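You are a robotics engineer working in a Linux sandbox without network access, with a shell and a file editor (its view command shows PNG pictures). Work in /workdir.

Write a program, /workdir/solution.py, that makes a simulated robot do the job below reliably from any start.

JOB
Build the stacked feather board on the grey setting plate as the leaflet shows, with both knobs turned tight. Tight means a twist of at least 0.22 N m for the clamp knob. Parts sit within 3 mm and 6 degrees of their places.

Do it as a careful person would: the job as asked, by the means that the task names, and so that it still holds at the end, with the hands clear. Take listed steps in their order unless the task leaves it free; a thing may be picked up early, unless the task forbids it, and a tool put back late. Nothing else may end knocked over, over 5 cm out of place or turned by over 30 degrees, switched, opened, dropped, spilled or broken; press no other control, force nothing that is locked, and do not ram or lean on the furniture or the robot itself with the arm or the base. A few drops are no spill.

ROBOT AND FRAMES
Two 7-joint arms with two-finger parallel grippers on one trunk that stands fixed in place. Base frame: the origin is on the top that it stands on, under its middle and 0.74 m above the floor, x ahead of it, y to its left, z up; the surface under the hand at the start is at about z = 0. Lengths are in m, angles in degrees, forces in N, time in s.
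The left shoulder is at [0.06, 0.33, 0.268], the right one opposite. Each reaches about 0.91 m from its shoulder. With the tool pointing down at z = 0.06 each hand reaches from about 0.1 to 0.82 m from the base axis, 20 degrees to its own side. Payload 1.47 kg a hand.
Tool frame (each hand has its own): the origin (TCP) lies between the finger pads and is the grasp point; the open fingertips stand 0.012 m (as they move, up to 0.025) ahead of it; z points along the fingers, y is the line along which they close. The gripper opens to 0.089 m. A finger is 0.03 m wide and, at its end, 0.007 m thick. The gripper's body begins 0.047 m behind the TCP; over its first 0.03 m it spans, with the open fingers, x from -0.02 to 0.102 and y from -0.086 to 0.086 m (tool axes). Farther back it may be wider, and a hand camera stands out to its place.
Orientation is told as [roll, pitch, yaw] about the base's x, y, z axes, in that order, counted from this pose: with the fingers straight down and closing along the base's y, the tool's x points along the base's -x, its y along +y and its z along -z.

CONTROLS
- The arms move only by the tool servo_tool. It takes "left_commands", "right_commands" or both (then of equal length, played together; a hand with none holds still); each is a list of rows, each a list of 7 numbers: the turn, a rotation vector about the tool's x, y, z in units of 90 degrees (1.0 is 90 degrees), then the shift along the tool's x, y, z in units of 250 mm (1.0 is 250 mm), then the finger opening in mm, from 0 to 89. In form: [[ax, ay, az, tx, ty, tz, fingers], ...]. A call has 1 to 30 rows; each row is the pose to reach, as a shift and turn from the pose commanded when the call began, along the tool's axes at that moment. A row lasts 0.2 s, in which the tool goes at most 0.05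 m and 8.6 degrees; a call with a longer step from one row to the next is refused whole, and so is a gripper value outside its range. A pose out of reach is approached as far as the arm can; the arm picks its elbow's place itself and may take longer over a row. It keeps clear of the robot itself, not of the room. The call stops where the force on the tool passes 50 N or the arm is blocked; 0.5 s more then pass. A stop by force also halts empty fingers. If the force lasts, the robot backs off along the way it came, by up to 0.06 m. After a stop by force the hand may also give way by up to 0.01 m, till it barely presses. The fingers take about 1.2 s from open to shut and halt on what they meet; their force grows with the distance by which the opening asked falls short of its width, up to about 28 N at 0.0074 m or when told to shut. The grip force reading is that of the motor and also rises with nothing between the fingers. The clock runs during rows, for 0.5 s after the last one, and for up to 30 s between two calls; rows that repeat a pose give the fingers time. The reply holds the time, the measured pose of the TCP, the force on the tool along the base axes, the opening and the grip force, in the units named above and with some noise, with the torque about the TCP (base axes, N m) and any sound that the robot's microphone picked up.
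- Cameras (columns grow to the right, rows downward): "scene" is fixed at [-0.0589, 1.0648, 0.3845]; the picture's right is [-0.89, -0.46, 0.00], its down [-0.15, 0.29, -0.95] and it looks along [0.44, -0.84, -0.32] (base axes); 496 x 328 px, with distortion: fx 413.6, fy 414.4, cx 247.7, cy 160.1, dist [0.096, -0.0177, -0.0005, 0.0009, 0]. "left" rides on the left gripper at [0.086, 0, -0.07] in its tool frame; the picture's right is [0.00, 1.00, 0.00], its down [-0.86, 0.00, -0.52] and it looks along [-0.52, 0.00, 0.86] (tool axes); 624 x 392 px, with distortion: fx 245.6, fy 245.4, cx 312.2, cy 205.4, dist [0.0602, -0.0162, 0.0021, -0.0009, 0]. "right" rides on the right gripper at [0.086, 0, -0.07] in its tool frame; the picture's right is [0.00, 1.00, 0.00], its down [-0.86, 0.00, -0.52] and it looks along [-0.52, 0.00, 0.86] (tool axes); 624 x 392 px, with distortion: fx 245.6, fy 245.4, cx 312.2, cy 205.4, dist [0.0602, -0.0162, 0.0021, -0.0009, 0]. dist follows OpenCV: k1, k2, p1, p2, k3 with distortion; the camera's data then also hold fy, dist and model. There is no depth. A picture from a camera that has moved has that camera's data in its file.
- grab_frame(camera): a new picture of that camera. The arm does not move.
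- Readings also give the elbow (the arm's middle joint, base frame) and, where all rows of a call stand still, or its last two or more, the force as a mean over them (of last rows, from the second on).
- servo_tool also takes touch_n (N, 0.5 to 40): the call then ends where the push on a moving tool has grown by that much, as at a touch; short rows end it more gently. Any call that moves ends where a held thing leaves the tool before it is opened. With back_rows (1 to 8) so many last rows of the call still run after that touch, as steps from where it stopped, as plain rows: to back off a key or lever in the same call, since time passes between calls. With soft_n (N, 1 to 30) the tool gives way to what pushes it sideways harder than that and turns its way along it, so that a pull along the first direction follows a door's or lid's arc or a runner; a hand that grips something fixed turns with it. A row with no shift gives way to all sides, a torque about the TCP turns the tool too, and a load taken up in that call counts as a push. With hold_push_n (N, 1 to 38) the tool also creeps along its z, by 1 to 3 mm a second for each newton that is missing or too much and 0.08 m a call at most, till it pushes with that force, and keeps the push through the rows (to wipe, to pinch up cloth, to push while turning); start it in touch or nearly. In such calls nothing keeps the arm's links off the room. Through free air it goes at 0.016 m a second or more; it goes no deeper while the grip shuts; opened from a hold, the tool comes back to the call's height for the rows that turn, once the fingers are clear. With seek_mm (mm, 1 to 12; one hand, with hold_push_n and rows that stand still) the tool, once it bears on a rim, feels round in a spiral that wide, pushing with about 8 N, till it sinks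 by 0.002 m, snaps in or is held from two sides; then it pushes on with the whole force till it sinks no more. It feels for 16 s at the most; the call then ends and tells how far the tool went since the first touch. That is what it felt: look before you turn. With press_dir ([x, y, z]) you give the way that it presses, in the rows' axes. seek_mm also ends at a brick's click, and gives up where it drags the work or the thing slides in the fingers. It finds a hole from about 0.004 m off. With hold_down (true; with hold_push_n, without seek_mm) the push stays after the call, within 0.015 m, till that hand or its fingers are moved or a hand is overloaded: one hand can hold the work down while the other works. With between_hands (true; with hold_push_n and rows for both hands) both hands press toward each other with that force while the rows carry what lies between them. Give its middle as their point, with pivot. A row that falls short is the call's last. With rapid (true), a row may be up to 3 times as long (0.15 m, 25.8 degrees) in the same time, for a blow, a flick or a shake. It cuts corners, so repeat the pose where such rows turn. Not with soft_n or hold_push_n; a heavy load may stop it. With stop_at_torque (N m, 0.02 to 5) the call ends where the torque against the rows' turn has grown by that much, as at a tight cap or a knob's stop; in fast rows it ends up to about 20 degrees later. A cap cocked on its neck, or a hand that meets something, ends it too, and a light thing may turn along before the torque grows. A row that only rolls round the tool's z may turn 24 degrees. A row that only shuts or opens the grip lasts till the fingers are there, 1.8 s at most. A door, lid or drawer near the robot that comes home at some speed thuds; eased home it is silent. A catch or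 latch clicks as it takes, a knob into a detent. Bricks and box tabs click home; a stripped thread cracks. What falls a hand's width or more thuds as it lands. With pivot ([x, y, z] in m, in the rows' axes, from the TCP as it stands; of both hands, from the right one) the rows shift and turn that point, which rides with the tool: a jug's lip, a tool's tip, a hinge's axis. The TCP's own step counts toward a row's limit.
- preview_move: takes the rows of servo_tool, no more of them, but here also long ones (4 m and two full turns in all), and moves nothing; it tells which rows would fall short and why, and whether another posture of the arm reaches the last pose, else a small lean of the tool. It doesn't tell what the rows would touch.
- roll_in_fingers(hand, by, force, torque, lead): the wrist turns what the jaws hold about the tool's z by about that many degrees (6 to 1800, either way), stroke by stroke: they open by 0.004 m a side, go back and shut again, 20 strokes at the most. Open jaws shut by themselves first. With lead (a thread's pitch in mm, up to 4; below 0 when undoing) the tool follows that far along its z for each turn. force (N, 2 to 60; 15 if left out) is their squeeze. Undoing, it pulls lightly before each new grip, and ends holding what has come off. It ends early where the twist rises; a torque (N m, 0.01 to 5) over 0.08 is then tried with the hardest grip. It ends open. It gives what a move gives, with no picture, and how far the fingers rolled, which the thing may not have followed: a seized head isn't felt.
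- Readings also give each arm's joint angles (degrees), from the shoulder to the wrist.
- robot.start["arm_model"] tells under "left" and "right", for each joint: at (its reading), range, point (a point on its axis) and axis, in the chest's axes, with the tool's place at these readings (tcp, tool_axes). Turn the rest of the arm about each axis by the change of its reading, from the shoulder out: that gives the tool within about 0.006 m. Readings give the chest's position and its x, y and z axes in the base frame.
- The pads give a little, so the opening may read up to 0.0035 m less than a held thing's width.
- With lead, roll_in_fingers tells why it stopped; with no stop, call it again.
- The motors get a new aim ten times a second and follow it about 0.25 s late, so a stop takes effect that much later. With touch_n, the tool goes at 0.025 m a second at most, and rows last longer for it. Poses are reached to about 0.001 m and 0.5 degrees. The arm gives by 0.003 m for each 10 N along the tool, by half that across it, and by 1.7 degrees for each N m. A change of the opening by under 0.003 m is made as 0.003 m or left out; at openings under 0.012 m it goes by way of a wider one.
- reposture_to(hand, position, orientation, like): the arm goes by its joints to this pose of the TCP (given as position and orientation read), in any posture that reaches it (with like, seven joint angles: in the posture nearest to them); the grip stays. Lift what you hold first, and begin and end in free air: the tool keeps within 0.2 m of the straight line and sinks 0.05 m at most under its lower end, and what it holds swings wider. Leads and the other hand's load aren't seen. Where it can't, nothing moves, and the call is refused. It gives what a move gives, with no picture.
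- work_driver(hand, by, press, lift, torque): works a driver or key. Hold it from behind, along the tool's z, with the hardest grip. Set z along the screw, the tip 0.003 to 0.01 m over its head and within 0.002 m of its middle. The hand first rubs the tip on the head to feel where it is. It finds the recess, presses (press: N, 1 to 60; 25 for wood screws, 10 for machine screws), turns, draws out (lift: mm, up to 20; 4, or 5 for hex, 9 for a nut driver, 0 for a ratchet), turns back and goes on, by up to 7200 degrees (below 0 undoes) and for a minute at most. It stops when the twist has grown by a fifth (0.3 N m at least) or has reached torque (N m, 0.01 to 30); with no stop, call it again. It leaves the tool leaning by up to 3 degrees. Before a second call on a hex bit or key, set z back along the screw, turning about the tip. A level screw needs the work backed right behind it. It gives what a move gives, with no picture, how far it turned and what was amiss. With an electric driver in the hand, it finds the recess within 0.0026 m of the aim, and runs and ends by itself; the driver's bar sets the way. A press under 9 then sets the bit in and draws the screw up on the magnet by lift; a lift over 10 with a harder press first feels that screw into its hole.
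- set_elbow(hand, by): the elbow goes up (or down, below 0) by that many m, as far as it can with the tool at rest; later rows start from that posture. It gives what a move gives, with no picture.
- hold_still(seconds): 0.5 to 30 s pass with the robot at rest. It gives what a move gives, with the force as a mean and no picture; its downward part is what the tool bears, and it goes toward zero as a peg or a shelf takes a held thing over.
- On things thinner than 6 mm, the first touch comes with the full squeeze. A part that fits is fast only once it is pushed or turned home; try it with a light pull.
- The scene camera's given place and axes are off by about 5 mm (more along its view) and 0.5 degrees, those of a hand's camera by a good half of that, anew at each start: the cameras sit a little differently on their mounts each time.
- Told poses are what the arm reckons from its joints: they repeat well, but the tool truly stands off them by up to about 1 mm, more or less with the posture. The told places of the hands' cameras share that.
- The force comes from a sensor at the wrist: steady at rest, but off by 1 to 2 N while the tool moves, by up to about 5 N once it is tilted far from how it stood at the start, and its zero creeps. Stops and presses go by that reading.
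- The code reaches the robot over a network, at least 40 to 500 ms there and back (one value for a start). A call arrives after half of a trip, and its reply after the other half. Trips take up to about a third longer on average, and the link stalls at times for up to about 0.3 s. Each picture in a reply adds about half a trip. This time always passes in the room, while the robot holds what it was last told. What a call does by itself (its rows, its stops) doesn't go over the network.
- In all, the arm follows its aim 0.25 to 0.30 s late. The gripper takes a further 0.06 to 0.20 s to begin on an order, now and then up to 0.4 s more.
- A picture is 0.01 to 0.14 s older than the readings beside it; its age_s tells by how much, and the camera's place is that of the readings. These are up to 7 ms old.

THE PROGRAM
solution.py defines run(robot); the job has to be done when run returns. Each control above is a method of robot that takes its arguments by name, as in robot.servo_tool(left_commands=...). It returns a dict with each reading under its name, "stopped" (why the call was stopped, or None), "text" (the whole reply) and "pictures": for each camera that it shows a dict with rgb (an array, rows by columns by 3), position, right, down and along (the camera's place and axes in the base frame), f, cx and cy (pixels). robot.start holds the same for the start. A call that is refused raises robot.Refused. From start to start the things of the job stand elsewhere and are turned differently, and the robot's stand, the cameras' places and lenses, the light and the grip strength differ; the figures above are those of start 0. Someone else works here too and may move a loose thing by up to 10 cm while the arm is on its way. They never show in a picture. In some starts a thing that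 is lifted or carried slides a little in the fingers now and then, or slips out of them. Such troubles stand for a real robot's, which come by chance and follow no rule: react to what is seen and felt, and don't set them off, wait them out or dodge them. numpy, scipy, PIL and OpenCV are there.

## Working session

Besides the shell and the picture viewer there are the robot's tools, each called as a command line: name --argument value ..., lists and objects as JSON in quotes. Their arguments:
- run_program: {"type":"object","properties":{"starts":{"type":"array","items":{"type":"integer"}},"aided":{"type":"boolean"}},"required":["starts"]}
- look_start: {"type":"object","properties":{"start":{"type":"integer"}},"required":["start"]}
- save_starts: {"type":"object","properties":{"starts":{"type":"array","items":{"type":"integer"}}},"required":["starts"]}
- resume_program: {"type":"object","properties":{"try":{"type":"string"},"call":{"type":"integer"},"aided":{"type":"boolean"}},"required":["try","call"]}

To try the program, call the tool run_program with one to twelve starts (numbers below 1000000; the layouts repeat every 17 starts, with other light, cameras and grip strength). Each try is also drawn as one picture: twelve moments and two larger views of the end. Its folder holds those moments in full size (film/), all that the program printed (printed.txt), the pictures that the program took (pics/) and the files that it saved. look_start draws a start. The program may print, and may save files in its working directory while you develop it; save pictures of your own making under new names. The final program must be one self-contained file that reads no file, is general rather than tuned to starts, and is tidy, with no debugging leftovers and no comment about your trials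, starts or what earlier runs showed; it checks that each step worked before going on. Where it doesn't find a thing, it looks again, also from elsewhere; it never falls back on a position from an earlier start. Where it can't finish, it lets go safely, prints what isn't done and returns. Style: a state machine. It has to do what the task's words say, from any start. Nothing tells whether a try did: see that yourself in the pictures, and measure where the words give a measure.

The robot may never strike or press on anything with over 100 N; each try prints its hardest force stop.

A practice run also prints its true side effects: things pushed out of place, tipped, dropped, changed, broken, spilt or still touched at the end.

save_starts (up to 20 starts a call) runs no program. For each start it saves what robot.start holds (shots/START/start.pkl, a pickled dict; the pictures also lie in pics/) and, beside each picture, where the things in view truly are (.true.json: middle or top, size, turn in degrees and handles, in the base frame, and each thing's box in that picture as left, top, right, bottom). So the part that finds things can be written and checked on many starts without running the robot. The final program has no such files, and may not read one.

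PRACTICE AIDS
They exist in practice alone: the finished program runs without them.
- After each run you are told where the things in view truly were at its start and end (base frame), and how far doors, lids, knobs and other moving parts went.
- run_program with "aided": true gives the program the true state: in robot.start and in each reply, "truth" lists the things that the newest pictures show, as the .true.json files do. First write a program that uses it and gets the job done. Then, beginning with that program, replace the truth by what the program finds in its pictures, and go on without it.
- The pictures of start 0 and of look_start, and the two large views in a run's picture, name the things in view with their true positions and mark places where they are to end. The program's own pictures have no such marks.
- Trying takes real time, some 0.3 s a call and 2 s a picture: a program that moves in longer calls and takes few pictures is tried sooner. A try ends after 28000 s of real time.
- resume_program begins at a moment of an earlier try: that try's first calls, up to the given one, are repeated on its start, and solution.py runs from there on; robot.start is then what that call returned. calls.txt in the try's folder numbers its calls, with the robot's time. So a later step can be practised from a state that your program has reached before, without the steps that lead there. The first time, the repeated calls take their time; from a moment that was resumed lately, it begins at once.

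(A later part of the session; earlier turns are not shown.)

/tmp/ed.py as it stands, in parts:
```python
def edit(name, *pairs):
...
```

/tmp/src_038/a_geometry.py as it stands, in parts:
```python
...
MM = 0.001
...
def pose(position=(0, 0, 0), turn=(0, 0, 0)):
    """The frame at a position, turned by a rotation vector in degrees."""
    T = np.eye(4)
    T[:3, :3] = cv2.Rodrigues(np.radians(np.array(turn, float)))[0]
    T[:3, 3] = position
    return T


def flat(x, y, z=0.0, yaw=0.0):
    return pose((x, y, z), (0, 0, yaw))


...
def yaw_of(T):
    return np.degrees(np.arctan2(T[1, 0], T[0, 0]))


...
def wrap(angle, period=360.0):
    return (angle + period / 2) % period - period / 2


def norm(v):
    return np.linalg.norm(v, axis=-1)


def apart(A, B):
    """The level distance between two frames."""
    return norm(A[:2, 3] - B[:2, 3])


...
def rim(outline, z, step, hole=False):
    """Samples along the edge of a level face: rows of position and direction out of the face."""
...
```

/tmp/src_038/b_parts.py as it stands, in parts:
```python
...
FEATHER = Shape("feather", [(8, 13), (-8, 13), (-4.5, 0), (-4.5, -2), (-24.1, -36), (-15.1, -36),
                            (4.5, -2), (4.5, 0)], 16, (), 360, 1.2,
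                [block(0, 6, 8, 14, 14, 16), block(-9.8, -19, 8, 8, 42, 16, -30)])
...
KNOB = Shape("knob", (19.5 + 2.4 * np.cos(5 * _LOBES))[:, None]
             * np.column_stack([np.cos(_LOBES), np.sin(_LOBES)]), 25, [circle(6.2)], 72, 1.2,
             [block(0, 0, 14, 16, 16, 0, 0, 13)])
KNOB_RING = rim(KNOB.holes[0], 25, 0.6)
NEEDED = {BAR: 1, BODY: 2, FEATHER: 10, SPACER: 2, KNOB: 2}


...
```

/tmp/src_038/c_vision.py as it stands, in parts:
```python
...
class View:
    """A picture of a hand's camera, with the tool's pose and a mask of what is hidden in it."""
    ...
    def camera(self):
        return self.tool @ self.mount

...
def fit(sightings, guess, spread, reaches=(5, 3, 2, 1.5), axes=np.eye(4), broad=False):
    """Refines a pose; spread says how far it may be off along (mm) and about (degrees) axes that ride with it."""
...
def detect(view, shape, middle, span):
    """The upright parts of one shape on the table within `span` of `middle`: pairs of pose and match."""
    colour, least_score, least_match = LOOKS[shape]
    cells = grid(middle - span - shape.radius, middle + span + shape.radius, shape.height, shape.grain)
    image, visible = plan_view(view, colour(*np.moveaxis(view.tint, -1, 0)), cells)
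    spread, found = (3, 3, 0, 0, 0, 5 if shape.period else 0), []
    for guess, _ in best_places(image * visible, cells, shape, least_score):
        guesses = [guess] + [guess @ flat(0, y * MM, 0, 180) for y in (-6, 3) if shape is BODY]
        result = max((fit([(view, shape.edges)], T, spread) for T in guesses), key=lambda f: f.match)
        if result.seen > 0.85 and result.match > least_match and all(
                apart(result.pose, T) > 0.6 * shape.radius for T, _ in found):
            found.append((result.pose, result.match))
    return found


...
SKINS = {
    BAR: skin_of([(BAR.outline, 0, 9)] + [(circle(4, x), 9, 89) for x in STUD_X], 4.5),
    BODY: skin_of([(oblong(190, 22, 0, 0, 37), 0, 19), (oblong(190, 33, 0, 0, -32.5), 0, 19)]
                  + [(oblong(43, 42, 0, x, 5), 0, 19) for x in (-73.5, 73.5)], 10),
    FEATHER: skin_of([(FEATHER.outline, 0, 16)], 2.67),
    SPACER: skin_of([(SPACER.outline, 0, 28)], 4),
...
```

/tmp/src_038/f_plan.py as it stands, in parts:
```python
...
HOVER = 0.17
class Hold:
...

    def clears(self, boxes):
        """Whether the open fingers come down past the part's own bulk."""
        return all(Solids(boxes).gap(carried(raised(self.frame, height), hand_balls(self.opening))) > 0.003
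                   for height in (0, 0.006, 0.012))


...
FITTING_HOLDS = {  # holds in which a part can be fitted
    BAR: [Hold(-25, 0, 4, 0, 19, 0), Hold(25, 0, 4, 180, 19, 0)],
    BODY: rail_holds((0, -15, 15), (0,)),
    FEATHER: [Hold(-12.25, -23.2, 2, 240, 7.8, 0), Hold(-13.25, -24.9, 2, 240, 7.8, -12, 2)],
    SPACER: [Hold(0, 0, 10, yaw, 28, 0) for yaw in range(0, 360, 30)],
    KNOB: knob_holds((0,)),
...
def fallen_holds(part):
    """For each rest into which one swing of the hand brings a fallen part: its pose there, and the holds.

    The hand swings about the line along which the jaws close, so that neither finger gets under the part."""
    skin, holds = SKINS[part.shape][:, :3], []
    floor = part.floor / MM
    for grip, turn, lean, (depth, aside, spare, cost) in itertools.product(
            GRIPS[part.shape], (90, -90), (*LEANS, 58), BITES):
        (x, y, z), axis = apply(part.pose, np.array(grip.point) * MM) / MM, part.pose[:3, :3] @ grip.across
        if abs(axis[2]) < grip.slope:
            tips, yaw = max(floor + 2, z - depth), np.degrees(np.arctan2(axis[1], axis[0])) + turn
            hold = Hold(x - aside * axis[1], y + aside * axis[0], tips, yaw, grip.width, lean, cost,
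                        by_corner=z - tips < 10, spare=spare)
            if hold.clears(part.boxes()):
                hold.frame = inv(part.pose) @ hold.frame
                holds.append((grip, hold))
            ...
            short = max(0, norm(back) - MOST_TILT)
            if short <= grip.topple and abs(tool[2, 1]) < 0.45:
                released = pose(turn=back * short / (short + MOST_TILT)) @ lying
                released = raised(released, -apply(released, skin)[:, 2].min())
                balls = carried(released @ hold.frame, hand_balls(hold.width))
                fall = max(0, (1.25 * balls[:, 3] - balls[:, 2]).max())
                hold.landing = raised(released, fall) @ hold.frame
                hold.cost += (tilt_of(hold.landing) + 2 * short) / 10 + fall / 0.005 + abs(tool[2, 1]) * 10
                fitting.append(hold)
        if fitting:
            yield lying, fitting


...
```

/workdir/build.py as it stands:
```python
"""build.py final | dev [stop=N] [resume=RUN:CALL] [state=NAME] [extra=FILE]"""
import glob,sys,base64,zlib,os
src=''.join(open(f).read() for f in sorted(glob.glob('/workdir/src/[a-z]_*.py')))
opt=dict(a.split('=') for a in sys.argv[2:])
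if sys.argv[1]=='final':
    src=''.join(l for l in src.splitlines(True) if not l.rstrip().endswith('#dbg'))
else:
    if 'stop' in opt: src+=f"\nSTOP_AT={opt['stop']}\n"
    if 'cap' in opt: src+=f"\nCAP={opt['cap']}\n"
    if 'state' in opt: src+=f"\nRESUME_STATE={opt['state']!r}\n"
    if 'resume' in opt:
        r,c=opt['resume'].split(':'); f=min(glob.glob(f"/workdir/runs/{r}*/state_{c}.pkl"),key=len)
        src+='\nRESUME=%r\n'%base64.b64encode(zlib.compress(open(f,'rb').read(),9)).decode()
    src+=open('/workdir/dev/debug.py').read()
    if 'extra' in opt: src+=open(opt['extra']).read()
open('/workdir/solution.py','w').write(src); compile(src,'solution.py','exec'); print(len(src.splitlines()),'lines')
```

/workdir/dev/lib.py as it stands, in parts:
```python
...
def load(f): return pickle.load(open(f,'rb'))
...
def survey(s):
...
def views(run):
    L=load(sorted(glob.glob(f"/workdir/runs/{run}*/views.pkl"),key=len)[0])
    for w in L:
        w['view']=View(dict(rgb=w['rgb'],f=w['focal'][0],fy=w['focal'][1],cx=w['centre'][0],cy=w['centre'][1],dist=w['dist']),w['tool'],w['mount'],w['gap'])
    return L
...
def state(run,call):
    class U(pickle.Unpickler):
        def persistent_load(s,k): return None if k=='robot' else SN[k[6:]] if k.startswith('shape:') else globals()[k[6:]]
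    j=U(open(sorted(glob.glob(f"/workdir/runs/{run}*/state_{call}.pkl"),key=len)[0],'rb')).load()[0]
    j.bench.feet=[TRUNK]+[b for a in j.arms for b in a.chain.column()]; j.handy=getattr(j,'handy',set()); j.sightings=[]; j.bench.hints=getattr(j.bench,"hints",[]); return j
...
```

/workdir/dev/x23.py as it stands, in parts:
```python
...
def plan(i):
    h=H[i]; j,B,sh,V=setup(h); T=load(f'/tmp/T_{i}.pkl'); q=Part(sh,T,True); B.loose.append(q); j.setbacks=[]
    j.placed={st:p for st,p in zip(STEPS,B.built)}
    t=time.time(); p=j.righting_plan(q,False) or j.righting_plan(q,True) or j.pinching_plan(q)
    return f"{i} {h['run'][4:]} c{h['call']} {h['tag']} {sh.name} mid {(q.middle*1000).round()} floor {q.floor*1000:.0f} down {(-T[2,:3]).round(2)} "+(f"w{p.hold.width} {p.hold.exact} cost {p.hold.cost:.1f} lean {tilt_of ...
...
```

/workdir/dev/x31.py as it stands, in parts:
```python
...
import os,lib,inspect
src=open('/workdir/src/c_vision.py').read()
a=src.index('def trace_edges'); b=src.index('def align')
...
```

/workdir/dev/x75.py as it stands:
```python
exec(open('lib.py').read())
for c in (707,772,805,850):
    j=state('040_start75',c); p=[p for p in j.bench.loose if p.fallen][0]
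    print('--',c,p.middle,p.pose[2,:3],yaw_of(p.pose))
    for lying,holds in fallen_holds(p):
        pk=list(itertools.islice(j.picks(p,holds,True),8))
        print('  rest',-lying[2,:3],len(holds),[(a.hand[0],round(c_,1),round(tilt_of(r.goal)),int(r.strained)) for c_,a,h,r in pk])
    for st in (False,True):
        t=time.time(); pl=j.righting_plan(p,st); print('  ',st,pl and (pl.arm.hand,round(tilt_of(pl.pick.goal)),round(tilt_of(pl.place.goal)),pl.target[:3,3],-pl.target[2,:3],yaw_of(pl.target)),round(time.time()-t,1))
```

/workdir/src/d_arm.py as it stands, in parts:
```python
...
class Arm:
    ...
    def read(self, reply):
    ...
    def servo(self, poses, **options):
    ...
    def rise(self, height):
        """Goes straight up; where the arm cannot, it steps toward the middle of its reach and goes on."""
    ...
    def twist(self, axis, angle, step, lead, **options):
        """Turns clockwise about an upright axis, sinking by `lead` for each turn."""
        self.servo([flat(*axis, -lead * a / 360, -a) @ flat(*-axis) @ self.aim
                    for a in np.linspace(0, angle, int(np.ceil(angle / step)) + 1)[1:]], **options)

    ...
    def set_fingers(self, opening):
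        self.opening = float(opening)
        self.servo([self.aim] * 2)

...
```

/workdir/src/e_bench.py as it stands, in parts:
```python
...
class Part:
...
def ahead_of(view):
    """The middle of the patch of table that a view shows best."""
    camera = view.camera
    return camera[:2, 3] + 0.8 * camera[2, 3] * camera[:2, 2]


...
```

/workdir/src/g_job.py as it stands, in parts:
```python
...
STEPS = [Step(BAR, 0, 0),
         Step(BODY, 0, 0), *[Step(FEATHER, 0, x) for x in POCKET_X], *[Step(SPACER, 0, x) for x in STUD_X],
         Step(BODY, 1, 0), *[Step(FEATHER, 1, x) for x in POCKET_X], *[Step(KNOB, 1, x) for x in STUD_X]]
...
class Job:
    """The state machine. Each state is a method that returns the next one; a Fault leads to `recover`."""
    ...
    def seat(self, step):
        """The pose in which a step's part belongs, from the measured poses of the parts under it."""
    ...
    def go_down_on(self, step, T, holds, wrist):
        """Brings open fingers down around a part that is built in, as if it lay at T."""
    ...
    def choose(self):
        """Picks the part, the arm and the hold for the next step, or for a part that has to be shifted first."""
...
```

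View /workdir/v/a.png

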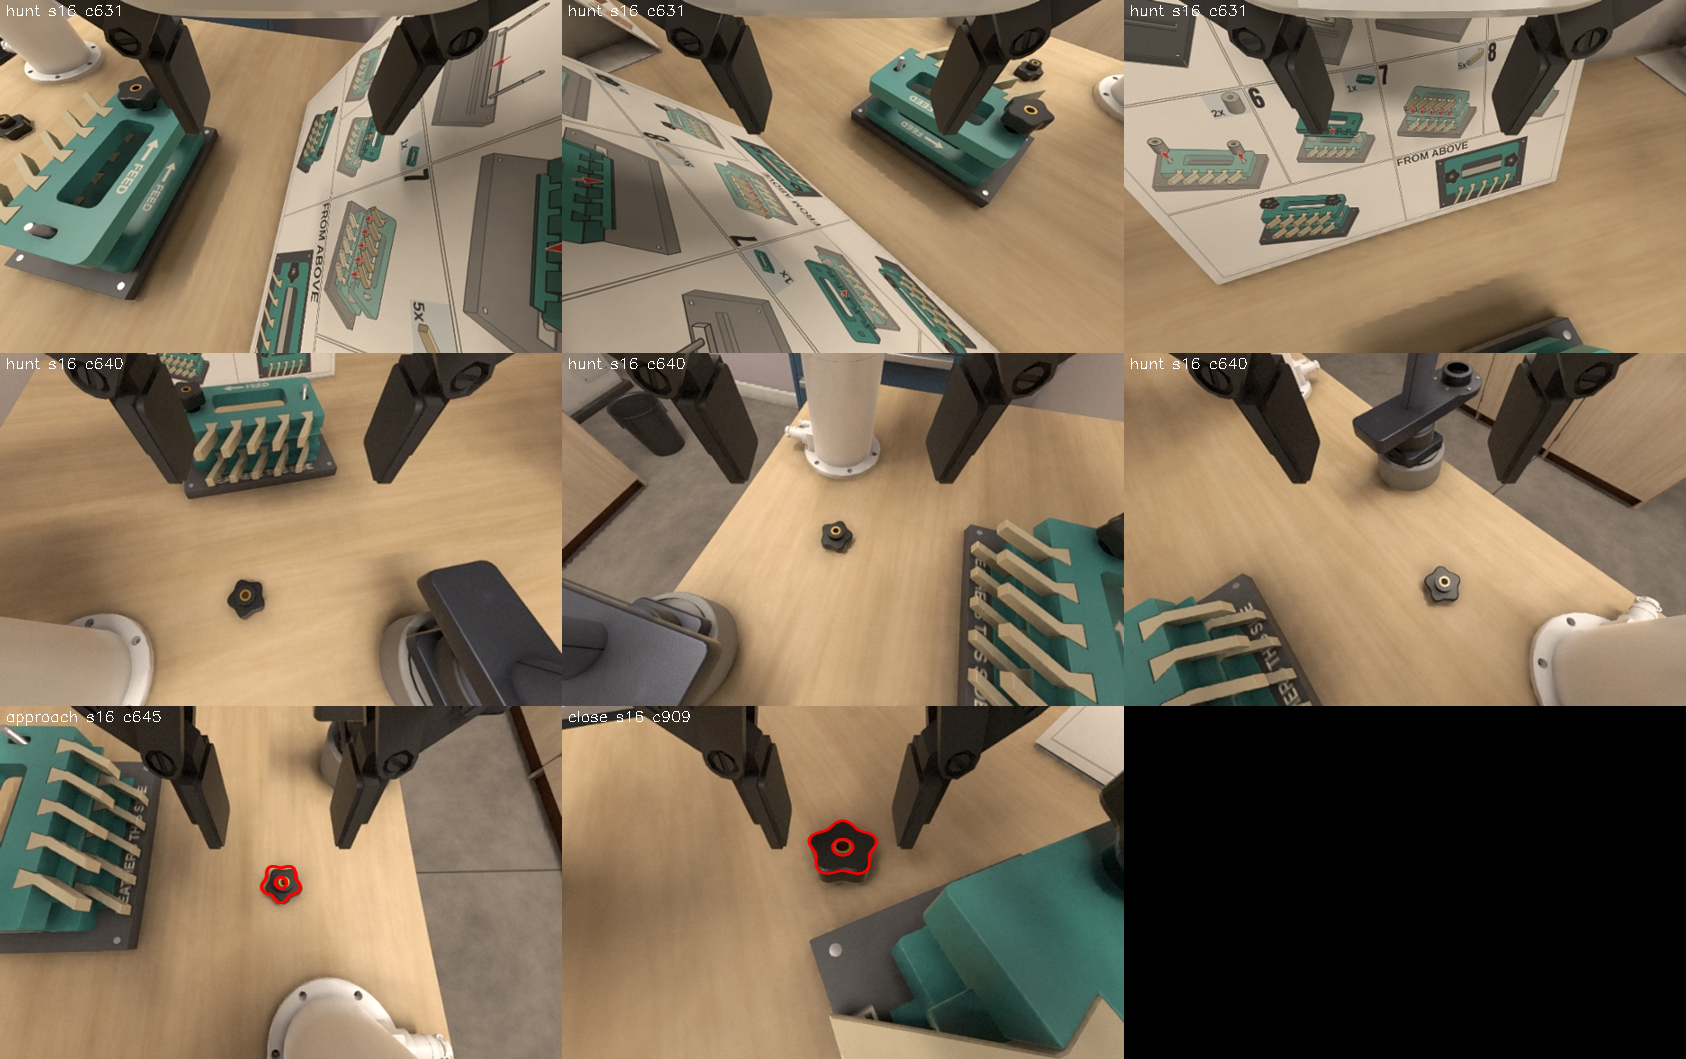

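```bash
cd /workdir/dev; cat > x75c.py <<'E'
exec(open('lib.py').read())
HEAD=np.vstack([rim(KNOB.outline,13,0.96),rim(KNOB.holes[0],25,0.96,True)])
import os
res=collections.defaultdict(list)
for run in ['040_start75','036_start41','036_start48','036_start45','036_start39','040_start61','040_start69','040_start76','040_start79','040_start81','037_start52','035_start34']:
    for w in views(run):
        if w['tag'] not in ('hunt','approach','down','examine','recover') or w.get('shape')!='knob': continue
        v=w['view']
        for T,m in detect(v,KNOB,ahead_of(v),0.2):
            if apart(T,w['plate'])<0.13: continue
            t=[t for t in w['truth'] or [] if t['name']=='clamp knob' and norm(np.array(t['centre'][:2])-T[:2,3])<0.02]
            shift=(v.camera[:3,3]-T[:3,3])*(1,1,0)*(-0.012/(v.camera[2,3]-0.025))
            h=max(fit([(v,HEAD)],G,(3,3,0,0,0,5)).match for G in (T,pose(shift)@T))
            h1=fit([(v,HEAD)],T,(3,3,0,0,0,5),(7,5,3,2,1.5)).match
            res[t[0]['tilt'] if t else None].append((round(m,2),round(h,2),round(h1,2),run[-2:],w['call']))
for k,v in res.items():
    v=sorted(v,key=lambda r:r[0]-r[2]); print(k,len(v),[tuple(map(lambda x:x if isinstance(x,str) else float(x),r)) for r in (v[:14] if k==0 else v[-25:])])
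E
OMP_NUM_THREADS=1 timeout 550 python x75c.py
```

```text
0 26 [(0.72, 0.55, 0.56, '45', 791.0), (0.72, 0.54, 0.54, '45', 605.0), (0.79, 0.6, 0.6, '45', 612.0), (0.67, 0.44, 0.44, '61', 601.0), (0.78, 0.53, 0.54, '34', 505.0), (0.75, 0.53, 0.5, '41', 874.0), (0.83, 0.62, 0.58, '61', 596.0), (0.86, 0.64, 0.61, '61', 608.0), (0.85, 0.63, 0.58, '48', 532.0), (0.76, 0.49, 0.49, '45', 796.0), (0.82, 0.61, 0.54, '41', 750.0), (0.84, 0.59, 0.54, '61', 693.0), (0.78, 0.51, 0.48, '81', 701.0), (0.85, 0.54, 0.53, '45', 697.0)]
None 26 [(0.6, 0.97, 0.97, '75', 701.0), (0.58, 0.94, 0.94, '75', 671.0), (0.56, 0.93, 0.92, '75', 749.0), (0.59, 0.95, 0.95, '75', 766.0), (0.56, 0.89, 0.91, '75', 701.0), (0.57, 0.87, 0.87, '75', 749.0), (0.59, 0.88, 0.88, '75', 734.0), (0.62, 0.89, 0.89, '75', 799.0), (0.63, 0.59, 0.59, '45', 605.0), (0.6, 0.72, 0.54, '41', 955.0), (0.7, 0.7, 0.6, '41', 970.0), (0.64, 0.71, 0.53, '75', 602.0), (0.71, 0.57, 0.57, '75', 900.0), (0.68, 0.67, 0.53, '76', 529.0), (0.77, 0.61, 0.62, '76', 544.0), (0.84, 0.66, 0.67, '41', 799.0), (0.83, 0.65, 0.65, '41', 814.0), (0.77, 0.49, 0.5, '45', 612.0), (0.79, 0.53, 0.49, '52', 617.0), (0.86, 0.56, 0.54, '81', 774.0), (0.88, 0.57, 0.54, '41', 975.0), (0.87, 0.51, 0.51, '75', 905.0), (0.82, 0.43, 0.45, '79', 673.0), (0.91, 0.61, 0.51, '48', 604.0), (0.84, 0.56, 0.43, '76', 549.0)]
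180 3 [(0.56, 0.98, 0.98, '41', 799.0), (0.57, 0.93, 0.92, '41', 814.0), (0.68, 0.78, 0.78, '41', 769.0)]
```

```bash
cd /workdir; python - <<'E'
exec(open('/workdir/dev/ed.py').read())
edit('b_parts.py',
'''KNOB_RING = rim(KNOB.holes[0], 25, 0.6)
''',
'''KNOB_RING = rim(KNOB.holes[0], 25, 0.6)
KNOB_ON_ITS_HEAD = np.vstack([rim(KNOB.outline, 13, 0.96), rim(KNOB.holes[0], 25, 0.96, True)])
''')
edit('c_vision.py',
'''        if result.seen > 0.85 and result.match > least_match and all(
                apart(result.pose, T) > 0.6 * shape.radius for T, _ in found):
''',
'''        rival = fit([(view, KNOB_ON_ITS_HEAD)], result.pose, spread, (7, 5, 3, 2, 1.5)).match if shape is KNOB else 0
        if result.seen > 0.85 and result.match > max(least_match, rival) and all(
                apart(result.pose, T) > 0.6 * shape.radius for T, _ in found):
''')
edit('f_plan.py',
'''    def clears(self, boxes):
''',
'''    def turned(self, yaw):
        """The same hold from another side of a part that looks alike from there."""
        hold = copy.copy(self)
        hold.frame = flat(0, 0, 0, yaw) @ self.frame
        return hold

    def clears(self, boxes):
''',
'''    skin, holds = SKINS[part.shape][:, :3], []
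    floor = part.floor / MM
''',
'''    skin, holds = SKINS[part.shape][:, :3], []
    floor = part.floor / MM
    sides = range(0, 360, KNOB.period) if part.shape is KNOB and part.pose[2, 2] < -0.95 else [0]
''',
'''                fitting.append(hold)
''',
'''                fitting += [hold.turned(side) for side in sides]
''')
E
cd dev; OMP_NUM_THREADS=1 python x75.py | cut -c1-220
cat > x75d.py <<'E'
exec(open('lib.py').read())
# knobs found in the survey pictures, with and without the rival test
for run in sorted(glob.glob('/workdir/runs/040_*')):
    vs=[View(p,p['tool'],p['mount'],89) for p in load(run+'/survey.pkl')]
    out=[]
    for v in vs:
        cells=None
        keep=KNOB_ON_ITS_HEAD
        a=detect(v,KNOB,ahead_of(v),0.3); KNOB_ON_ITS_HEAD=keep+[0,0,5,0,0,0]
        b=detect(v,KNOB,ahead_of(v),0.3); KNOB_ON_ITS_HEAD=keep
        out+=[(T[:2,3],round(m,2)) for T,m in b if not any(apart(T,U)<0.005 for U,_ in a)]
        n=len(a)
    print(run[-2:],'dropped',out)
E
OMP_NUM_THREADS=1 timeout 500 python x75d.py
```

```text
-- 707 [0.299 0.276 0.01 ] [-0.  0. -1.] 1.5135935998253565
  rest [ 0.808  0.589 -0.   ] 50 [('l', np.float64(9.2), 58, 0), ('l', np.float64(9.3), 50, 0), ('l', np.float64(9.3), 40, 0), ('l', np.float64(11.8), 40, 0), ('l', np.float64(19.1), 58, 0), ('l', np.float64(19.2), 50, 0
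  rest [-0. -0.  1.] 980 [('r', np.float64(1.1), 0, 0), ('r', np.float64(0.8), 0, 0), ('r', np.float64(0.0), 0, 0), ('r', np.float64(1.7), 0, 0), ('r', np.float64(0.8), 0, 0), ('r', np.float64(1.1), 0, 0), ('r', np.float
   False ('left', 58, 32, array([0.28 , 0.3  , 0.019]), array([ 0.808,  0.589, -0.   ]), np.float64(-23.930590146634458)) 0.8
   True ('left', 58, 32, array([0.28 , 0.3  , 0.019]), array([ 0.808,  0.589, -0.   ]), np.float64(-23.930590146634458)) 0.8
-- 772 [0.321 0.281 0.01 ] [ 0.  0. -1.] 94.86877651070705
  rest [ 0.808  0.589 -0.   ] 50 [('l', np.float64(9.3), 58, 0), ('l', np.float64(9.3), 58, 1), ('l', np.float64(9.3), 50, 0), ('l', np.float64(9.4), 50, 0), ('l', np.float64(9.8), 40, 0), ('l', np.float64(9.5), 40, 0), 
  rest [-0. -0.  1.] 980 [('r', np.float64(1.5), 0, 0), ('r', np.float64(0.7), 0, 0), ('r', np.float64(1.1), 0, 0), ('r', np.float64(0.0), 0, 0), ('r', np.float64(1.5), 0, 0), ('r', np.float64(0.7), 0, 0), ('r', np.float
   False ('left', 58, 32, array([0.28 , 0.3  , 0.019]), array([ 0.808,  0.589, -0.   ]), np.float64(-23.930590146634458)) 1.3
   True ('left', 58, 32, array([0.28 , 0.3  , 0.019]), array([ 0.808,  0.589, -0.   ]), np.float64(-23.930590146634458)) 1.3
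-- 805 [0.322 0.28  0.01 ] [ 0.  0. -1.] 93.72691927719886
  rest [ 0.808  0.589 -0.   ] 50 [('l', np.float64(9.3), 58, 0), ('l', np.float64(9.3), 58, 0), ('l', np.float64(9.4), 50, 0), ('l', np.float64(9.4), 50, 0), ('l', np.float64(10.0), 40, 0), ('l', np.float64(9.5), 40, 0),
  rest [-0. -0.  1.] 980 [('r', np.float64(1.6), 0, 0), ('r', np.float64(1.1), 0, 0), ('r', np.float64(1.6), 0, 0), ('r', np.float64(1.1), 0, 0), ('r', np.float64(0.0), 0, 0), ('r', np.float64(1.1), 0, 0), ('r', np.float
   False ('left', 58, 32, array([0.28 , 0.3  , 0.019]), array([ 0.808,  0.589, -0.   ]), np.float64(-23.930590146634458)) 1.0
   True ('left', 58, 32, array([0.28 , 0.3  , 0.019]), array([ 0.808,  0.589, -0.   ]), np.float64(-23.930590146634458)) 1.0
-- 850 [0.322 0.281 0.01 ] [ 0.  0. -1.] -120.95452197682859
  rest [ 0.808  0.589 -0.   ] 50 [('l', np.float64(9.3), 58, 0), ('l', np.float64(9.3), 58, 1), ('l', np.float64(9.3), 50, 0), ('l', np.float64(9.4), 50, 0), ('l', np.float64(9.9), 40, 0), ('l', np.float64(9.5), 40, 0), 
  rest [-0. -0.  1.] 980 [('r', np.float64(1.1), 0, 0), ('r', np.float64(0.0), 0, 0), ('r', np.float64(1.6), 0, 0), ('r', np.float64(0.8), 0, 0), ('r', np.float64(0.8), 0, 0), ('r', np.float64(1.6), 0, 0), ('r', np.float
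   False ('left', 58, 32, array([0.28 , 0.3  , 0.019]), array([ 0.808,  0.589, -0.   ]), np.float64(-23.930590146634458)) 1.3
   True ('left', 58, 32, array([0.28 , 0.3  , 0.019]), array([ 0.808,  0.589, -0.   ]), np.float64(-23.930590146634458)) 1.2
61 dropped []
69 dropped []
73 dropped []
74 dropped []
75 dropped []
76 dropped []
77 dropped []
78 dropped []
79 dropped [(array([ 0.328, -0.646]), np.float64(0.58))]
80 dropped []
81 dropped []
82 dropped []
```

```bash
cd /workdir; grep -n -B7 -A12 "not between" runs/040_start69/log.txt | cut -c1-170; echo; grep -n -A6 "feather \[1[34][0-9]\. 2[56]" runs/040_start61/log.txt runs/040_start78/log.txt| cut -c1-220; grep -h "not confirmed\|out of reach" runs/040*/log.txt | cut -c1-200
```

```text
52-[choose call 168 t 322]
53-   fallen [0.79]
54-   fallen [0.72, 0.72]
55-   lies [ 340.33 -101.31    5.57] [ 0.87 -0.5  -0.  ] [([0.34, -0.1, 0.006], 90)]
56-[choose call 180 t 352]
57-   None fallen feather [ 354. -105.] right [ 42. -32.  -9. 176. -17.  -5.   8.] gap 32 lean 40 50  
58-   gap 22.8 58.5 True [-0.2   0.65  0.43]
59:take: the feather is not between the fingers
60-[recover call 193 t 376]
61-[choose call 197 t 381]
62-   fallen [0.67]
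63-   fallen [0.58, 0.58]
64-   lies [ 340.67 -129.26    5.57] [ 0.87 -0.5  -0.  ] [([0.341, -0.128, 0.006], 90)]
65-[choose call 210 t 411]
66-   None fallen feather [ 350. -140.] right [ 38. -38.   2. 171. -60.  22. -97.] gap 13 lean 40 50  
67-   gap 58.5 58.5 True [ 0.59 -0.21  0.57]
68-   set down [0.55 0.59 1.08] True gap 58.5
69-[choose call 230 t 449]
70-   (0, -56.0)  feather [237. -88.] right [ 57. -35.   0. 158.   0.  57.  49.] gap 36 lean 0 0  
71-   close [0.24 0.17] 0.5 1.00 0.84

runs/040_start61/log.txt:142:   None  feather [132. 255.] left [ 35. -34.  -0. 159.   2.  95.   2.] gap 11 lean 40 40  
runs/040_start61/log.txt-143-   close [-0.38  0.77] 0.7 1.00 0.95
runs/040_start61/log.txt-144-   gap 58.5 58.5 True [0.14 0.16 0.77]
runs/040_start61/log.txt-145-out of reach, approached as far as the arm can: row 1 (row 1: the arm would meet the robot's body; short by 0.009 m and 0.0 degrees) right_position: [0.3186, -0.6604, 0.2997] right_orientatio
runs/040_start61/log.txt-146-   set down [0.05 0.51 0.47] False gap 58.5
runs/040_start61/log.txt-147-[choose call 527 t 916]
runs/040_start61/log.txt-148-   (1, 40.0)  feather [339. 380.] left [ -7. -29.  -0. 154.  -0.  55. 143.] gap 36 lean 0 0  
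--
runs/040_start78/log.txt:113:   None  feather [133. 255.] left [ 34. -34.  -0. 159.   1.  95.   2.] gap 12 lean 40 40  
runs/040_start78/log.txt-114-   close [1.16 0.04] 0.6 1.00 0.96
runs/040_start78/log.txt-115-   gap 58.4 58.5 True [-0.05 -0.01  0.37]
runs/040_start78/log.txt-116-out of reach, approached as far as the arm can: row 1 (row 1: the arm would meet the robot's body; short by 0.008 m and 0.0 degrees) right_position: [0.3186, -0.6611, 0.2998] right_orientatio
runs/040_start78/log.txt-117-   set down [-0.18  0.21  0.47] False gap 58.4
runs/040_start78/log.txt-118-[choose call 431 t 645]
runs/040_start78/log.txt-119-   (1, 72.0)  feather [280. 380.] left [-48. -51.  34. 161.  28.  67. 143.] gap 29 lean 0 0  
out of reach, approached as far as the arm can: row 1 (row 1: the arm would meet the robot's body; short by 0.009 m and 0.0 degrees) right_position: [0.3186, -0.6604, 0.2997] right_orientation: [-0.2,
out of reach, approached as far as the arm can: row 1 (row 1: the arm would meet the robot's body; short by 0.008 m and 0.0 degrees) right_position: [0.3186, -0.6611, 0.2998] right_orientation: [0.0, 
take: the feather is out of reach this way
```

```bash
cd /workdir/dev; cat > x69d.py <<'E'
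exec(open('lib.py').read())
import io,base64,zlib
R='038_start69'
j=state('040_start69',sorted(int(f.split('_')[-1][:-4]) for f in glob.glob('/workdir/runs/040_start69/state_*.pkl'))[0])
print([(p.shape.name,p.pose[:2,3]) for p in j.bench.loose])
left=[p for p in j.bench.loose if p.shape is KNOB or p.shape is FEATHER and p.pose[0,3]>0.6]
j.bench.loose=left
for s in STEPS[:14]:
    j.placed[s]=Part(s.shape,j.seat(s)); j.bench.built.append(j.placed[s])
j.parked={j.arms[1]}
j.choose(); print(j.plan.arm.hand,j.plan.part.shape.name,j.plan.part.pose[:2,3],j.plan.hold.width,j.plan.step)
class P(pickle.Pickler):
    def persistent_id(s,o):
        if o is ROB: return 'robot'
        if isinstance(o,Shape): return 'shape:'+o.name
        if isinstance(o,type) and globals().get(o.__name__) is o and o.__module__=='__main__': return 'class:'+o.__name__
ROB=object(); j.robot=ROB
for a in j.arms: a.robot=ROB
with open('/workdir/runs/038_start69/state_563.pkl','wb') as f: P(f).dump((j,'recover',563))
E
OMP_NUM_THREADS=1 python x69d.py
cat > e4.py <<'E'

def sync(self):
    for arm in self.arms:
        arm.read(self.robot.start); arm.aim = arm.pose
    self.arms[0].opening = 0.0
    return self.recover
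Job.sync = sync
E
cd ..; python build.py dev resume=038_start69:563 state=sync extra=dev/e4.py
```

```text
[('mitre bar', array([0.463, 0.309])), ('body', array([0.423, 0.522])), ('body', array([0.215, 0.5  ])), ('feather', array([ 0.321, -0.127])), ('feather', array([ 0.382, -0.092])), ('feather', array([ 0.236, -0.089])), ('feather', array([0.218, 0.113])), ('feather', array([0.335, 0.052])), ('feather', array([0.224, 0.35 ])), ('feather', array([ 0.51 , -0.123])), ('feather', array([0.608, 0.04 ])), ('feather', array([0.472, 0.129])), ('feather', array([ 0.463, -0.062])), ('spacer', array([0.417, 0.077])), ('spacer', array([0.446, 0.013])), ('knob', array([ 0.632, -0.034])), ('knob', array([0.162, 0.233]))]
left feather [0.608 0.04 ] 15.7 None
2137 lines
```

resume_program --try "038_start69" --call 563 --aided true

```text
start 69: the program ran to its end; ended at 1561 s after 271 calls; force stops 0; side effects: none; picture: runs/041_start69/film.png
truly, at the start (base frame, m): mitre bar middle [0.463, 0.31, 0.045], turned -85.0 degrees; feather board body middle [0.219, 0.496, 0.01], turned 37.0 degrees; feather middle [0.522, -0.13, 0.008], turned 85.0 degrees; feather middle [0.211, 0.354, 0.008], turned -71.0 degrees; feather middle [0.343, 0.042, 0.008], turned 68.0 degrees; feather middle [0.473, -0.05, 0.008], turned 174.0 degrees; feather middle [0.224, -0.09, 0.008], turned -52.0 degrees; feather board body middle [0.415, 0.524, 0.01], turned -99.0 degrees; feather middle [0.317, -0.139, 0.008], turned 16.0 degrees; feather middle [0.482, 0.139, 0.008], turned 166.0 degrees; feather middle [0.207, 0.106, 0.008], turned -25.0 degrees; feather middle [0.619, 0.044, 0.008], turned 129.0 degrees; feather middle [0.389, -0.079, 0.008], turned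 -178.0 degrees; spacer middle [0.446, 0.013, 0.014], turned 41.0 degrees; spacer middle [0.417, 0.078, 0.014], turned 53.0 degrees; clamp knob middle [0.161, 0.233, 0.013], turned -126.0 degrees
truly, at the end (base frame, m): mitre bar middle [0.35, 0.27, 0.053], turned -90.0 degrees; feather board body middle [0.343, 0.27, 0.074], turned -90.0 degrees; feather middle [0.289, 0.239, 0.029], turned -91.0 degrees; feather middle [0.289, 0.335, 0.029], turned -91.0 degrees; feather middle [0.289, 0.271, 0.029], turned -91.0 degrees; feather middle [0.29, 0.333, 0.076], turned -90.0 degrees; feather middle [0.29, 0.27, 0.076], turned -91.0 degrees; feather board body middle [0.342, 0.271, 0.028], turned -90.0 degrees; feather middle [0.289, 0.303, 0.029], turned -91.0 degrees; feather middle [0.29, 0.302, 0.076], turned -91.0 degrees; feather middle [0.29, 0.238, 0.076], turned -91.0 degrees; feather middle [0.29, 0.206, 0.076], turned -90.0 degrees; feather middle [0.289, 0.207, 0.029], turned -91.0 degrees; spacer middle [0.35, 0.192, 0.051], turned 39.0 degrees; spacer middle [0.35, 0.348, 0.051], turned 84.0 degrees; clamp knob middle [0.349, 0.191, 0.096], turned -110.0 degrees
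```

```bash
cd /workdir; cut -c1-170 runs/041_start69/log.txt | head -60; ./fl 041
```

```text
[recover call 563 t 993]
   see feather [0.61 0.04] d 2.4 seen 1.00 match 0.01
[choose call 567 t 998]
   fallen []
[choose call 576 t 1012]
   None  feather [686.  11.] left [  30.   42.    1.   70.  -14.   59. -128.] gap 24 lean 15 15  
   close [ 0.25 -0.08] 0.2 1.00 0.72
   gap 16.5 15.7 True [ 0.3  -0.23  0.48]
   set down [0.08 0.55 0.48] False gap 16.5
[choose call 598 t 1052]
   (1, 72.0)  feather [460. 120.] left [ 31.   0.  -0. 127.   0.  53.  89.] gap 36 lean 0 0  
   close [0.73 0.39] 0.1 1.00 0.75
   gap 8.1 7.8 True [-0.34  0.28  0.04]
   base [ 1.43 -1.27  0.25] 0.2 0.55 0.76   held [2.4  0.91] 0.86 0.85
line_up: the feather has slid in the fingers
[recover call 613 t 1073]
   set down [ 0.96 -0.02  2.94] True gap 8.1
[choose call 623 t 1090]
   (1, 72.0)  feather [459. 120.] right [48. 23. -0. 96.  0. 61. -9.] gap 36 lean 0 0  
   close [-0.19 -0.03] -0.2 1.00 0.91
   gap 8.1 7.8 True [-0.17 -0.02 -0.36]
   base [-0.19 -1.63 -0.41] 0.3 0.57 0.83   held [1.32 0.11] 0.84 0.85
   enter (0, 0) [ 0.03  0.51 -4.19] [-0.5  0.1  0.8] True
   base [ 0.22  0.17 -0.72] 0.5 0.56 0.86   held [-0.15  0.  ] 0.84 0.83
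   enter (0, 0) [-0.11 -0.47 -4.68] [0.  0.2 0.2] False
   check body [-0.72  0.1 ] 0.4 0.70 0.82   check feather [0.04 0.63] 1.3 0.66 0.99
[choose call 655 t 1139]
   (1, -78.0)  knob [631. -34.] left [ 32.  47.   0.  58.   0.  75. 128.] gap 17 lean 0 0  
   close [ 0.08 -1.16] -0.1 1.00 0.57
   gap 42.0 41 True [ 0.09 -0.19  0.32]
   base [ 0.08  0.2  -0.55] -0.0 0.13 1.00   held [-1.79  0.96] 1.00 0.85
   enter (0, 0) [-0.08 -0.2  -4.09] [0.3 0.3 0.3] False
[start_thread call 683 t 1187]
   knob z 89.7 [ -5.9 -27.3   2.3 161.5   1.5  45.6 121. ]
   axis [0.5  0.97 1.09] [350.7  348.29  90.49] 0.65
   stroke [-1.08 -1.43  0.4 ] -0.01 -73 False
   stroke [ 0.32 -0.11  0.6 ] -0.12 19 True
   0.11   0.20   0.23   -0.02   0.01   0.41  z 83.7
   check body [0.18 0.17] 0.2 0.56 0.97   check knob [-0.42  0.69] -0.0 1.00 0.38
[choose call 739 t 1339]
   None  knob [162. 233.] left [  68.  -46.  -34.  159.  -10.   87. -147.] gap 8 lean 28 28  
   close [0.06 0.33] 0.0 1.00 0.92
   gap 42.0 41 True [-0.02  0.29  0.06]
   set down [-0.43  0.46  0.66] True gap 41.7
[choose call 759 t 1376]
   (1, 78.0)  knob [460. 260.] left [ 10.  -8.  -0. 136.   0.  52.  38.] gap 17 lean 0 0  
   close [ 0.66 -0.38] 1.3 1.00 0.51
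   gap 42.0 41 True [ 0.13 -0.26  0.22]
   base [ 0. -0.  0.] -0.0 0.01 0.00   held [-0.04 -0.06] 1.00 1.00
   enter (0, 0) [ 0.45 -0.08 -4.  ] [ 0.1  0.1 -0.3] False
[start_thread call 776 t 1403]
   knob z 91.0 [ 24.4 -19.7   1.1 155.4   0.4  44.4 115. ]
   axis [0.26 0.05 0.19] [350.65 191.98  90.89] 0.90
   stroke [ 1.97  0.65 -0.74] -0.01 -87 False
   stroke [ 0.5   0.59 -0.02] -0.14 7 True
   0.16   0.22   0.30   0.19   0.25   0.26   0.20   0.43  z 83.4
   check body [-0.11  0.74] 0.1 0.40 0.79   check knob [ 0.11 -0.18] -0.0 1.00 0.80
[choose call 832 t 1556]
The feather board is built.
== 041_start69
  1x line_up: the feather has slid in the fingers
  1x The feather board is built.
```

```bash
cd /workdir; cat > dev/e5.py <<'E'

def gauge(self):
    for step in STEPS[-2:]:
        self.go_down_on(step, self.placed[step].pose, FITTING_HOLDS[KNOB], 0)
        arm, part, hold = self.plan[:3]
        arm.servo([arm.aim] * 3); idle = arm.moment[2]
        arm.set_fingers(0); arm.servo([arm.aim] * 3)
        print("gauge", step.x, "gap", arm.gap, "%.2f" % (arm.moment[2] - idle))
        for sign, n in ((1, 5), (-1, 24)):
            out = []
            for _ in range(n):
                arm.servo([flat(*arm.aim[:2, 3], 0, -sign * 1.0) @ flat(*-arm.aim[:2, 3]) @ arm.aim] * 3)
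                out.append("%.1f:%.2f" % (yaw_of(arm.pose), arm.moment[2] - idle))
                if sign > 0 and arm.moment[2] - idle > 0.27: break
            print("  ", sign, " ".join(out))
        arm.set_fingers(hold.opening); arm.rise(HOVER)
Job.gauge = gauge
E
tail -3 runs/041_start69/calls.txt; python build.py dev resume=041_start69:832 state=gauge extra=dev/e5.py
```

```text
832 1556.2 s grab_frame
833 1558.3 s reposture_to
834 1561.0 s reposture_to
2147 lines
```

resume_program --try "041_start69" --call 832 --aided true

```text
start 69: the program ran to its end; ended at 1669 s after 76 calls; force stops 0; side effects: none; picture: runs/042_start69/film.png
truly, at the start (base frame, m): mitre bar middle [0.463, 0.31, 0.045], turned -85.0 degrees; feather board body middle [0.219, 0.496, 0.01], turned 37.0 degrees; feather middle [0.522, -0.13, 0.008], turned 85.0 degrees; feather middle [0.211, 0.354, 0.008], turned -71.0 degrees; feather middle [0.343, 0.042, 0.008], turned 68.0 degrees; feather middle [0.473, -0.05, 0.008], turned 174.0 degrees; feather middle [0.224, -0.09, 0.008], turned -52.0 degrees; feather board body middle [0.415, 0.524, 0.01], turned -99.0 degrees; feather middle [0.317, -0.139, 0.008], turned 16.0 degrees; feather middle [0.482, 0.139, 0.008], turned 166.0 degrees; feather middle [0.207, 0.106, 0.008], turned -25.0 degrees; feather middle [0.619, 0.044, 0.008], turned 129.0 degrees; feather middle [0.389, -0.079, 0.008], turned -178.0 degrees; spacer middle [0.446, 0.013, 0.014], turned 41.0 degrees; spacer middle [0.417, 0.078, 0.014], turned 53.0 degrees; clamp knob middle [0.161, 0.233, 0.013], turned -126.0 degrees
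truly, at the end (base frame, m): mitre bar middle [0.35, 0.271, 0.053], turned -90.0 degrees; feather board body middle [0.342, 0.27, 0.074], turned -89.0 degrees; feather middle [0.289, 0.239, 0.029], turned -90.0 degrees; feather middle [0.288, 0.335, 0.029], turned -90.0 degrees; feather middle [0.289, 0.271, 0.029], turned -90.0 degrees; feather middle [0.287, 0.332, 0.076], turned -89.0 degrees; feather middle [0.288, 0.269, 0.076], turned -90.0 degrees; feather board body middle [0.342, 0.271, 0.028], turned -90.0 degrees; feather middle [0.288, 0.303, 0.029], turned -90.0 degrees; feather middle [0.288, 0.301, 0.076], turned -89.0 degrees; feather middle [0.289, 0.237, 0.076], turned -89.0 degrees; feather middle [0.263, 0.054, 0.006], turned 3.0 degrees; feather middle [0.289, 0.207, 0.029], turned -91.0 degrees; spacer middle [0.35, 0.193, 0.051], turned 40.0 degrees; spacer middle [0.349, 0.348, 0.051], turned 84.0 degrees; clamp knob middle [0.35, 0.192, 0.096], turned -91.0 degrees
```

```bash
cd /workdir; cat runs/042_start69/log.txt; grep -h "  z [0-9]" runs/040_*/log.txt | head -30
```

```text
gauge -78.0 gap 41.099999999999994 -0.03
   1 17.2:0.27 16.6:0.26 15.4:0.25 14.3:0.17 13.4:0.25
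   -1 13.7:-0.10 14.4:-0.30 15.8:-0.11 16.5:-0.24 17.4:-0.11 18.9:-0.13 19.6:-0.19 20.5:-0.24 21.7:-0.15 22.5:-0.13 23.7:-0.10 24.6:-0.09 25.6:-0.15 26.9:-0.10 27.8:-0.09 28.7:-0.08 29.7:-0.10 30.7:-0.05 31.8:-0.08 32.7:-0.03 33.6:-0.06 34.9:-0.07 35.8:-0.07 36.8:-0.04
gauge 78.0 gap 41.099999999999994 -0.30
   1 -18.7:-0.06 -19.8:0.19 -20.8:0.18 -21.7:0.04 -22.7:-0.02
   -1 -22.4:-0.02 -21.8:-0.22 -20.3:0.06 -19.3:-0.38 -18.5:-0.15 -17.2:-0.06 -16.5:-0.30 -15.2:-0.31 -14.6:-0.12 -13.1:-0.17 -12.4:-0.18 -11.4:-0.19 -10.5:-0.13 -9.4:-0.14 -8.3:-0.15 -7.4:-0.10 -6.4:-0.12 -5.4:-0.10 -4.3:-0.09 -3.5:-0.09 -2.5:-0.07 -1.3:-0.09 -0.5:-0.09 0.8:-0.08
   0.15   0.20   0.19   0.29   0.14   0.27   0.37   0.57  z 82.6
   0.12   0.22   0.15   0.21   0.25   0.31   0.16   0.40  z 83.1
   0.14   0.18   0.16   0.32   0.39  z 82.9
   0.17   0.07   0.10   0.28   0.22   0.44  z 83.7
   0.14   0.19   0.17   0.18   0.34   0.35   0.26   0.34   0.54  z 83.8
   0.14   0.12   0.02   0.04   0.36   0.12   0.54  z 83.1
   0.14   0.22   0.21   0.24   0.39  z 83.6
   0.12   0.10   0.14   0.17   0.24   0.42  z 84.1
   0.13   0.20   0.22   0.16   0.40  z 82.9
   0.10   0.11   0.29   0.23   0.43  z 83.8
   0.41  z 83.3
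   0.14   0.24   0.31   0.20   0.30   0.28   0.19   0.05   0.34   0.39  z 84.1
   0.16   0.19   0.19   0.29   0.34   0.41  z 82.7
   0.49  z 82.7
   0.13   0.17   0.24   0.32   0.31   0.36   0.51  z 83.5
   0.12   0.23   0.01   0.09   0.26   0.30   0.40  z 84.0
   0.13   0.20   0.25   0.31   0.33   0.27   0.35   0.59  z 84.3
   0.15   0.14   0.27   0.33   0.38   0.33   0.53  z 83.3
   0.11   0.14   0.18   0.23   0.27   0.40  z 84.2
   0.49  z 82.7
   0.13   0.14   0.19   0.31   0.28   0.41  z 84.7
   0.18   0.24   0.22   0.35   0.25   0.48  z 84.5
   0.16   0.19   0.27   0.32   0.04   0.08   0.39  z 83.7
   0.15   0.23   0.15   0.30   0.19   0.33   0.48  z 83.5
```

View /workdir/runs/042_start69/film.png

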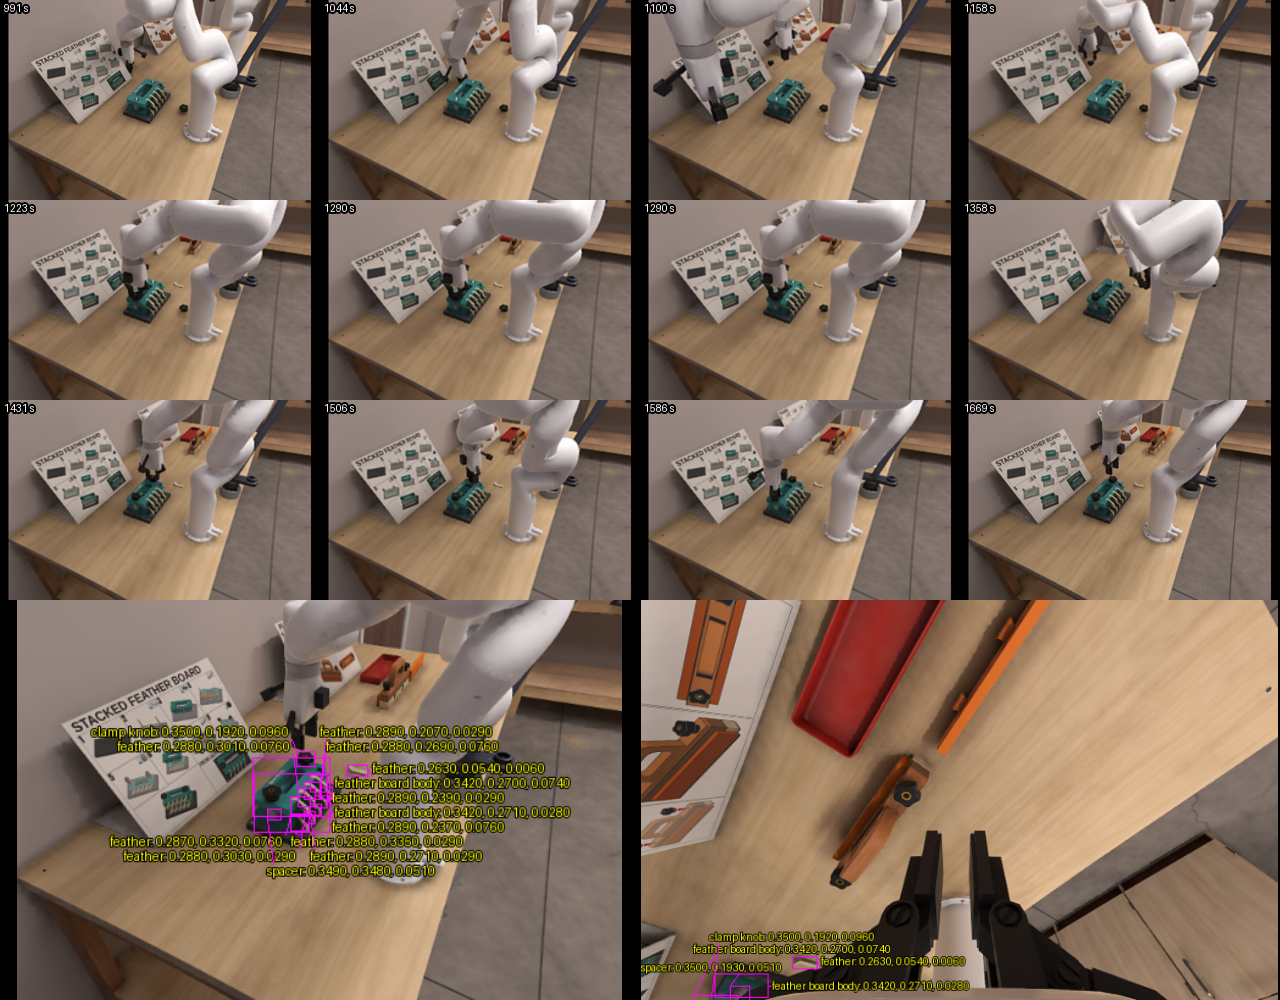

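```bash
cd /workdir; cat > dev/e5.py <<'E'

def gauge(self):
    for step in STEPS[-2:]:
        self.go_down_on(step, self.placed[step].pose, FITTING_HOLDS[KNOB], 0)
        arm, part, hold = self.plan[:3]
        arm.servo([arm.aim] * 3); idle = arm.moment[2]; f0 = arm.force
        y0 = yaw_of(arm.pose)
        def note(tag):
            print("  %s %6.1f  M %5.2f  F %s gap %.1f %s" % (tag, wrap(y0 - yaw_of(arm.pose)), arm.moment[2] - idle, (arm.force - f0).round(1), arm.gap, arm.text[arm.text.find("sound"):][:60] if "sound" in arm.text else ""))
        arm.set_fingers(0); note("shut")
        for k in range(4):
            arm.servo([arm.aim] * 3); note("rest")
        for k in range(12):
            arm.twist(arm.aim[:2, 3], 0, 1, 0) if 0 else arm.servo([flat(*arm.aim[:2, 3], 0, a) @ flat(*-arm.aim[:2, 3]) @ arm.aim for a in (1.33, 2.67, 4)]); note("undo")
        for k in range(12 + (6 if step is STEPS[-2] else 25)):
            arm.twist(arm.aim[:2, 3], 4, 1.5, 0); note("do  ")
            if k > 9:
                arm.servo([arm.aim] * 3); note("  rest")
            if arm.moment[2] - idle > 1.1: break
        print(arm.text)
        arm.set_fingers(hold.opening); arm.rise(HOVER)
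Job.gauge = gauge
E
grep -B14 "built" runs/040_start78/log.txt | cut -c1-150;  grep "  z " runs/040_start78/log.txt; tail -3 runs/040_start78/calls.txt; c=$(grep "choose call" runs/040_start78/log.txt | tail -1 | awk '{print $3}'); echo $c; python build.py dev resume=040_start78:$c state=gauge extra=dev/e5.py
```

```text
[choose call 526 t 848]
   (1, 78.0)  knob [227. 143.] left [ 48. -43.   0. 163.   0.  61. 107.] gap 45 lean 0 0  
   close [-0.38 -0.14] -0.2 1.00 0.67
   gap 42.0 41 True [0.05 0.09 0.12]
   base [-0.38  0.33 -0.37] -0.0 0.06 0.89   held [-1.48  0.07] 1.00 1.00
   enter (0, 0) [ 0.5  -0.02 -3.7 ] [-0.1 -0.2  0. ] False
[start_thread call 545 t 873]
   knob z 91.1 [-29.6 -17.3   0.2 153.2   0.3  44.3  96.2]
   axis [0.81 0.36 0.18] [350.34 492.56  91.18] 0.79
   stroke [-0.2  -0.25  0.21] -0.02 -108 False
   stroke [ 0.1  -0.4  -0.33] -0.13 -13 True
   0.12   0.23   0.01   0.09   0.26   0.30   0.40  z 84.0
   check body [-0.58  0.14] -0.2 0.50 0.93   check knob [-1.27 -0.54] -0.0 1.00 0.51
[choose call 600 t 1016]
The feather board is built.
   0.13   0.17   0.24   0.32   0.31   0.36   0.51  z 83.5
   0.12   0.23   0.01   0.09   0.26   0.30   0.40  z 84.0
599 1015.9 s servo_tool
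600 1016.0 s grab_frame
601 1017.7 s reposture_to
600
2152 lines
```

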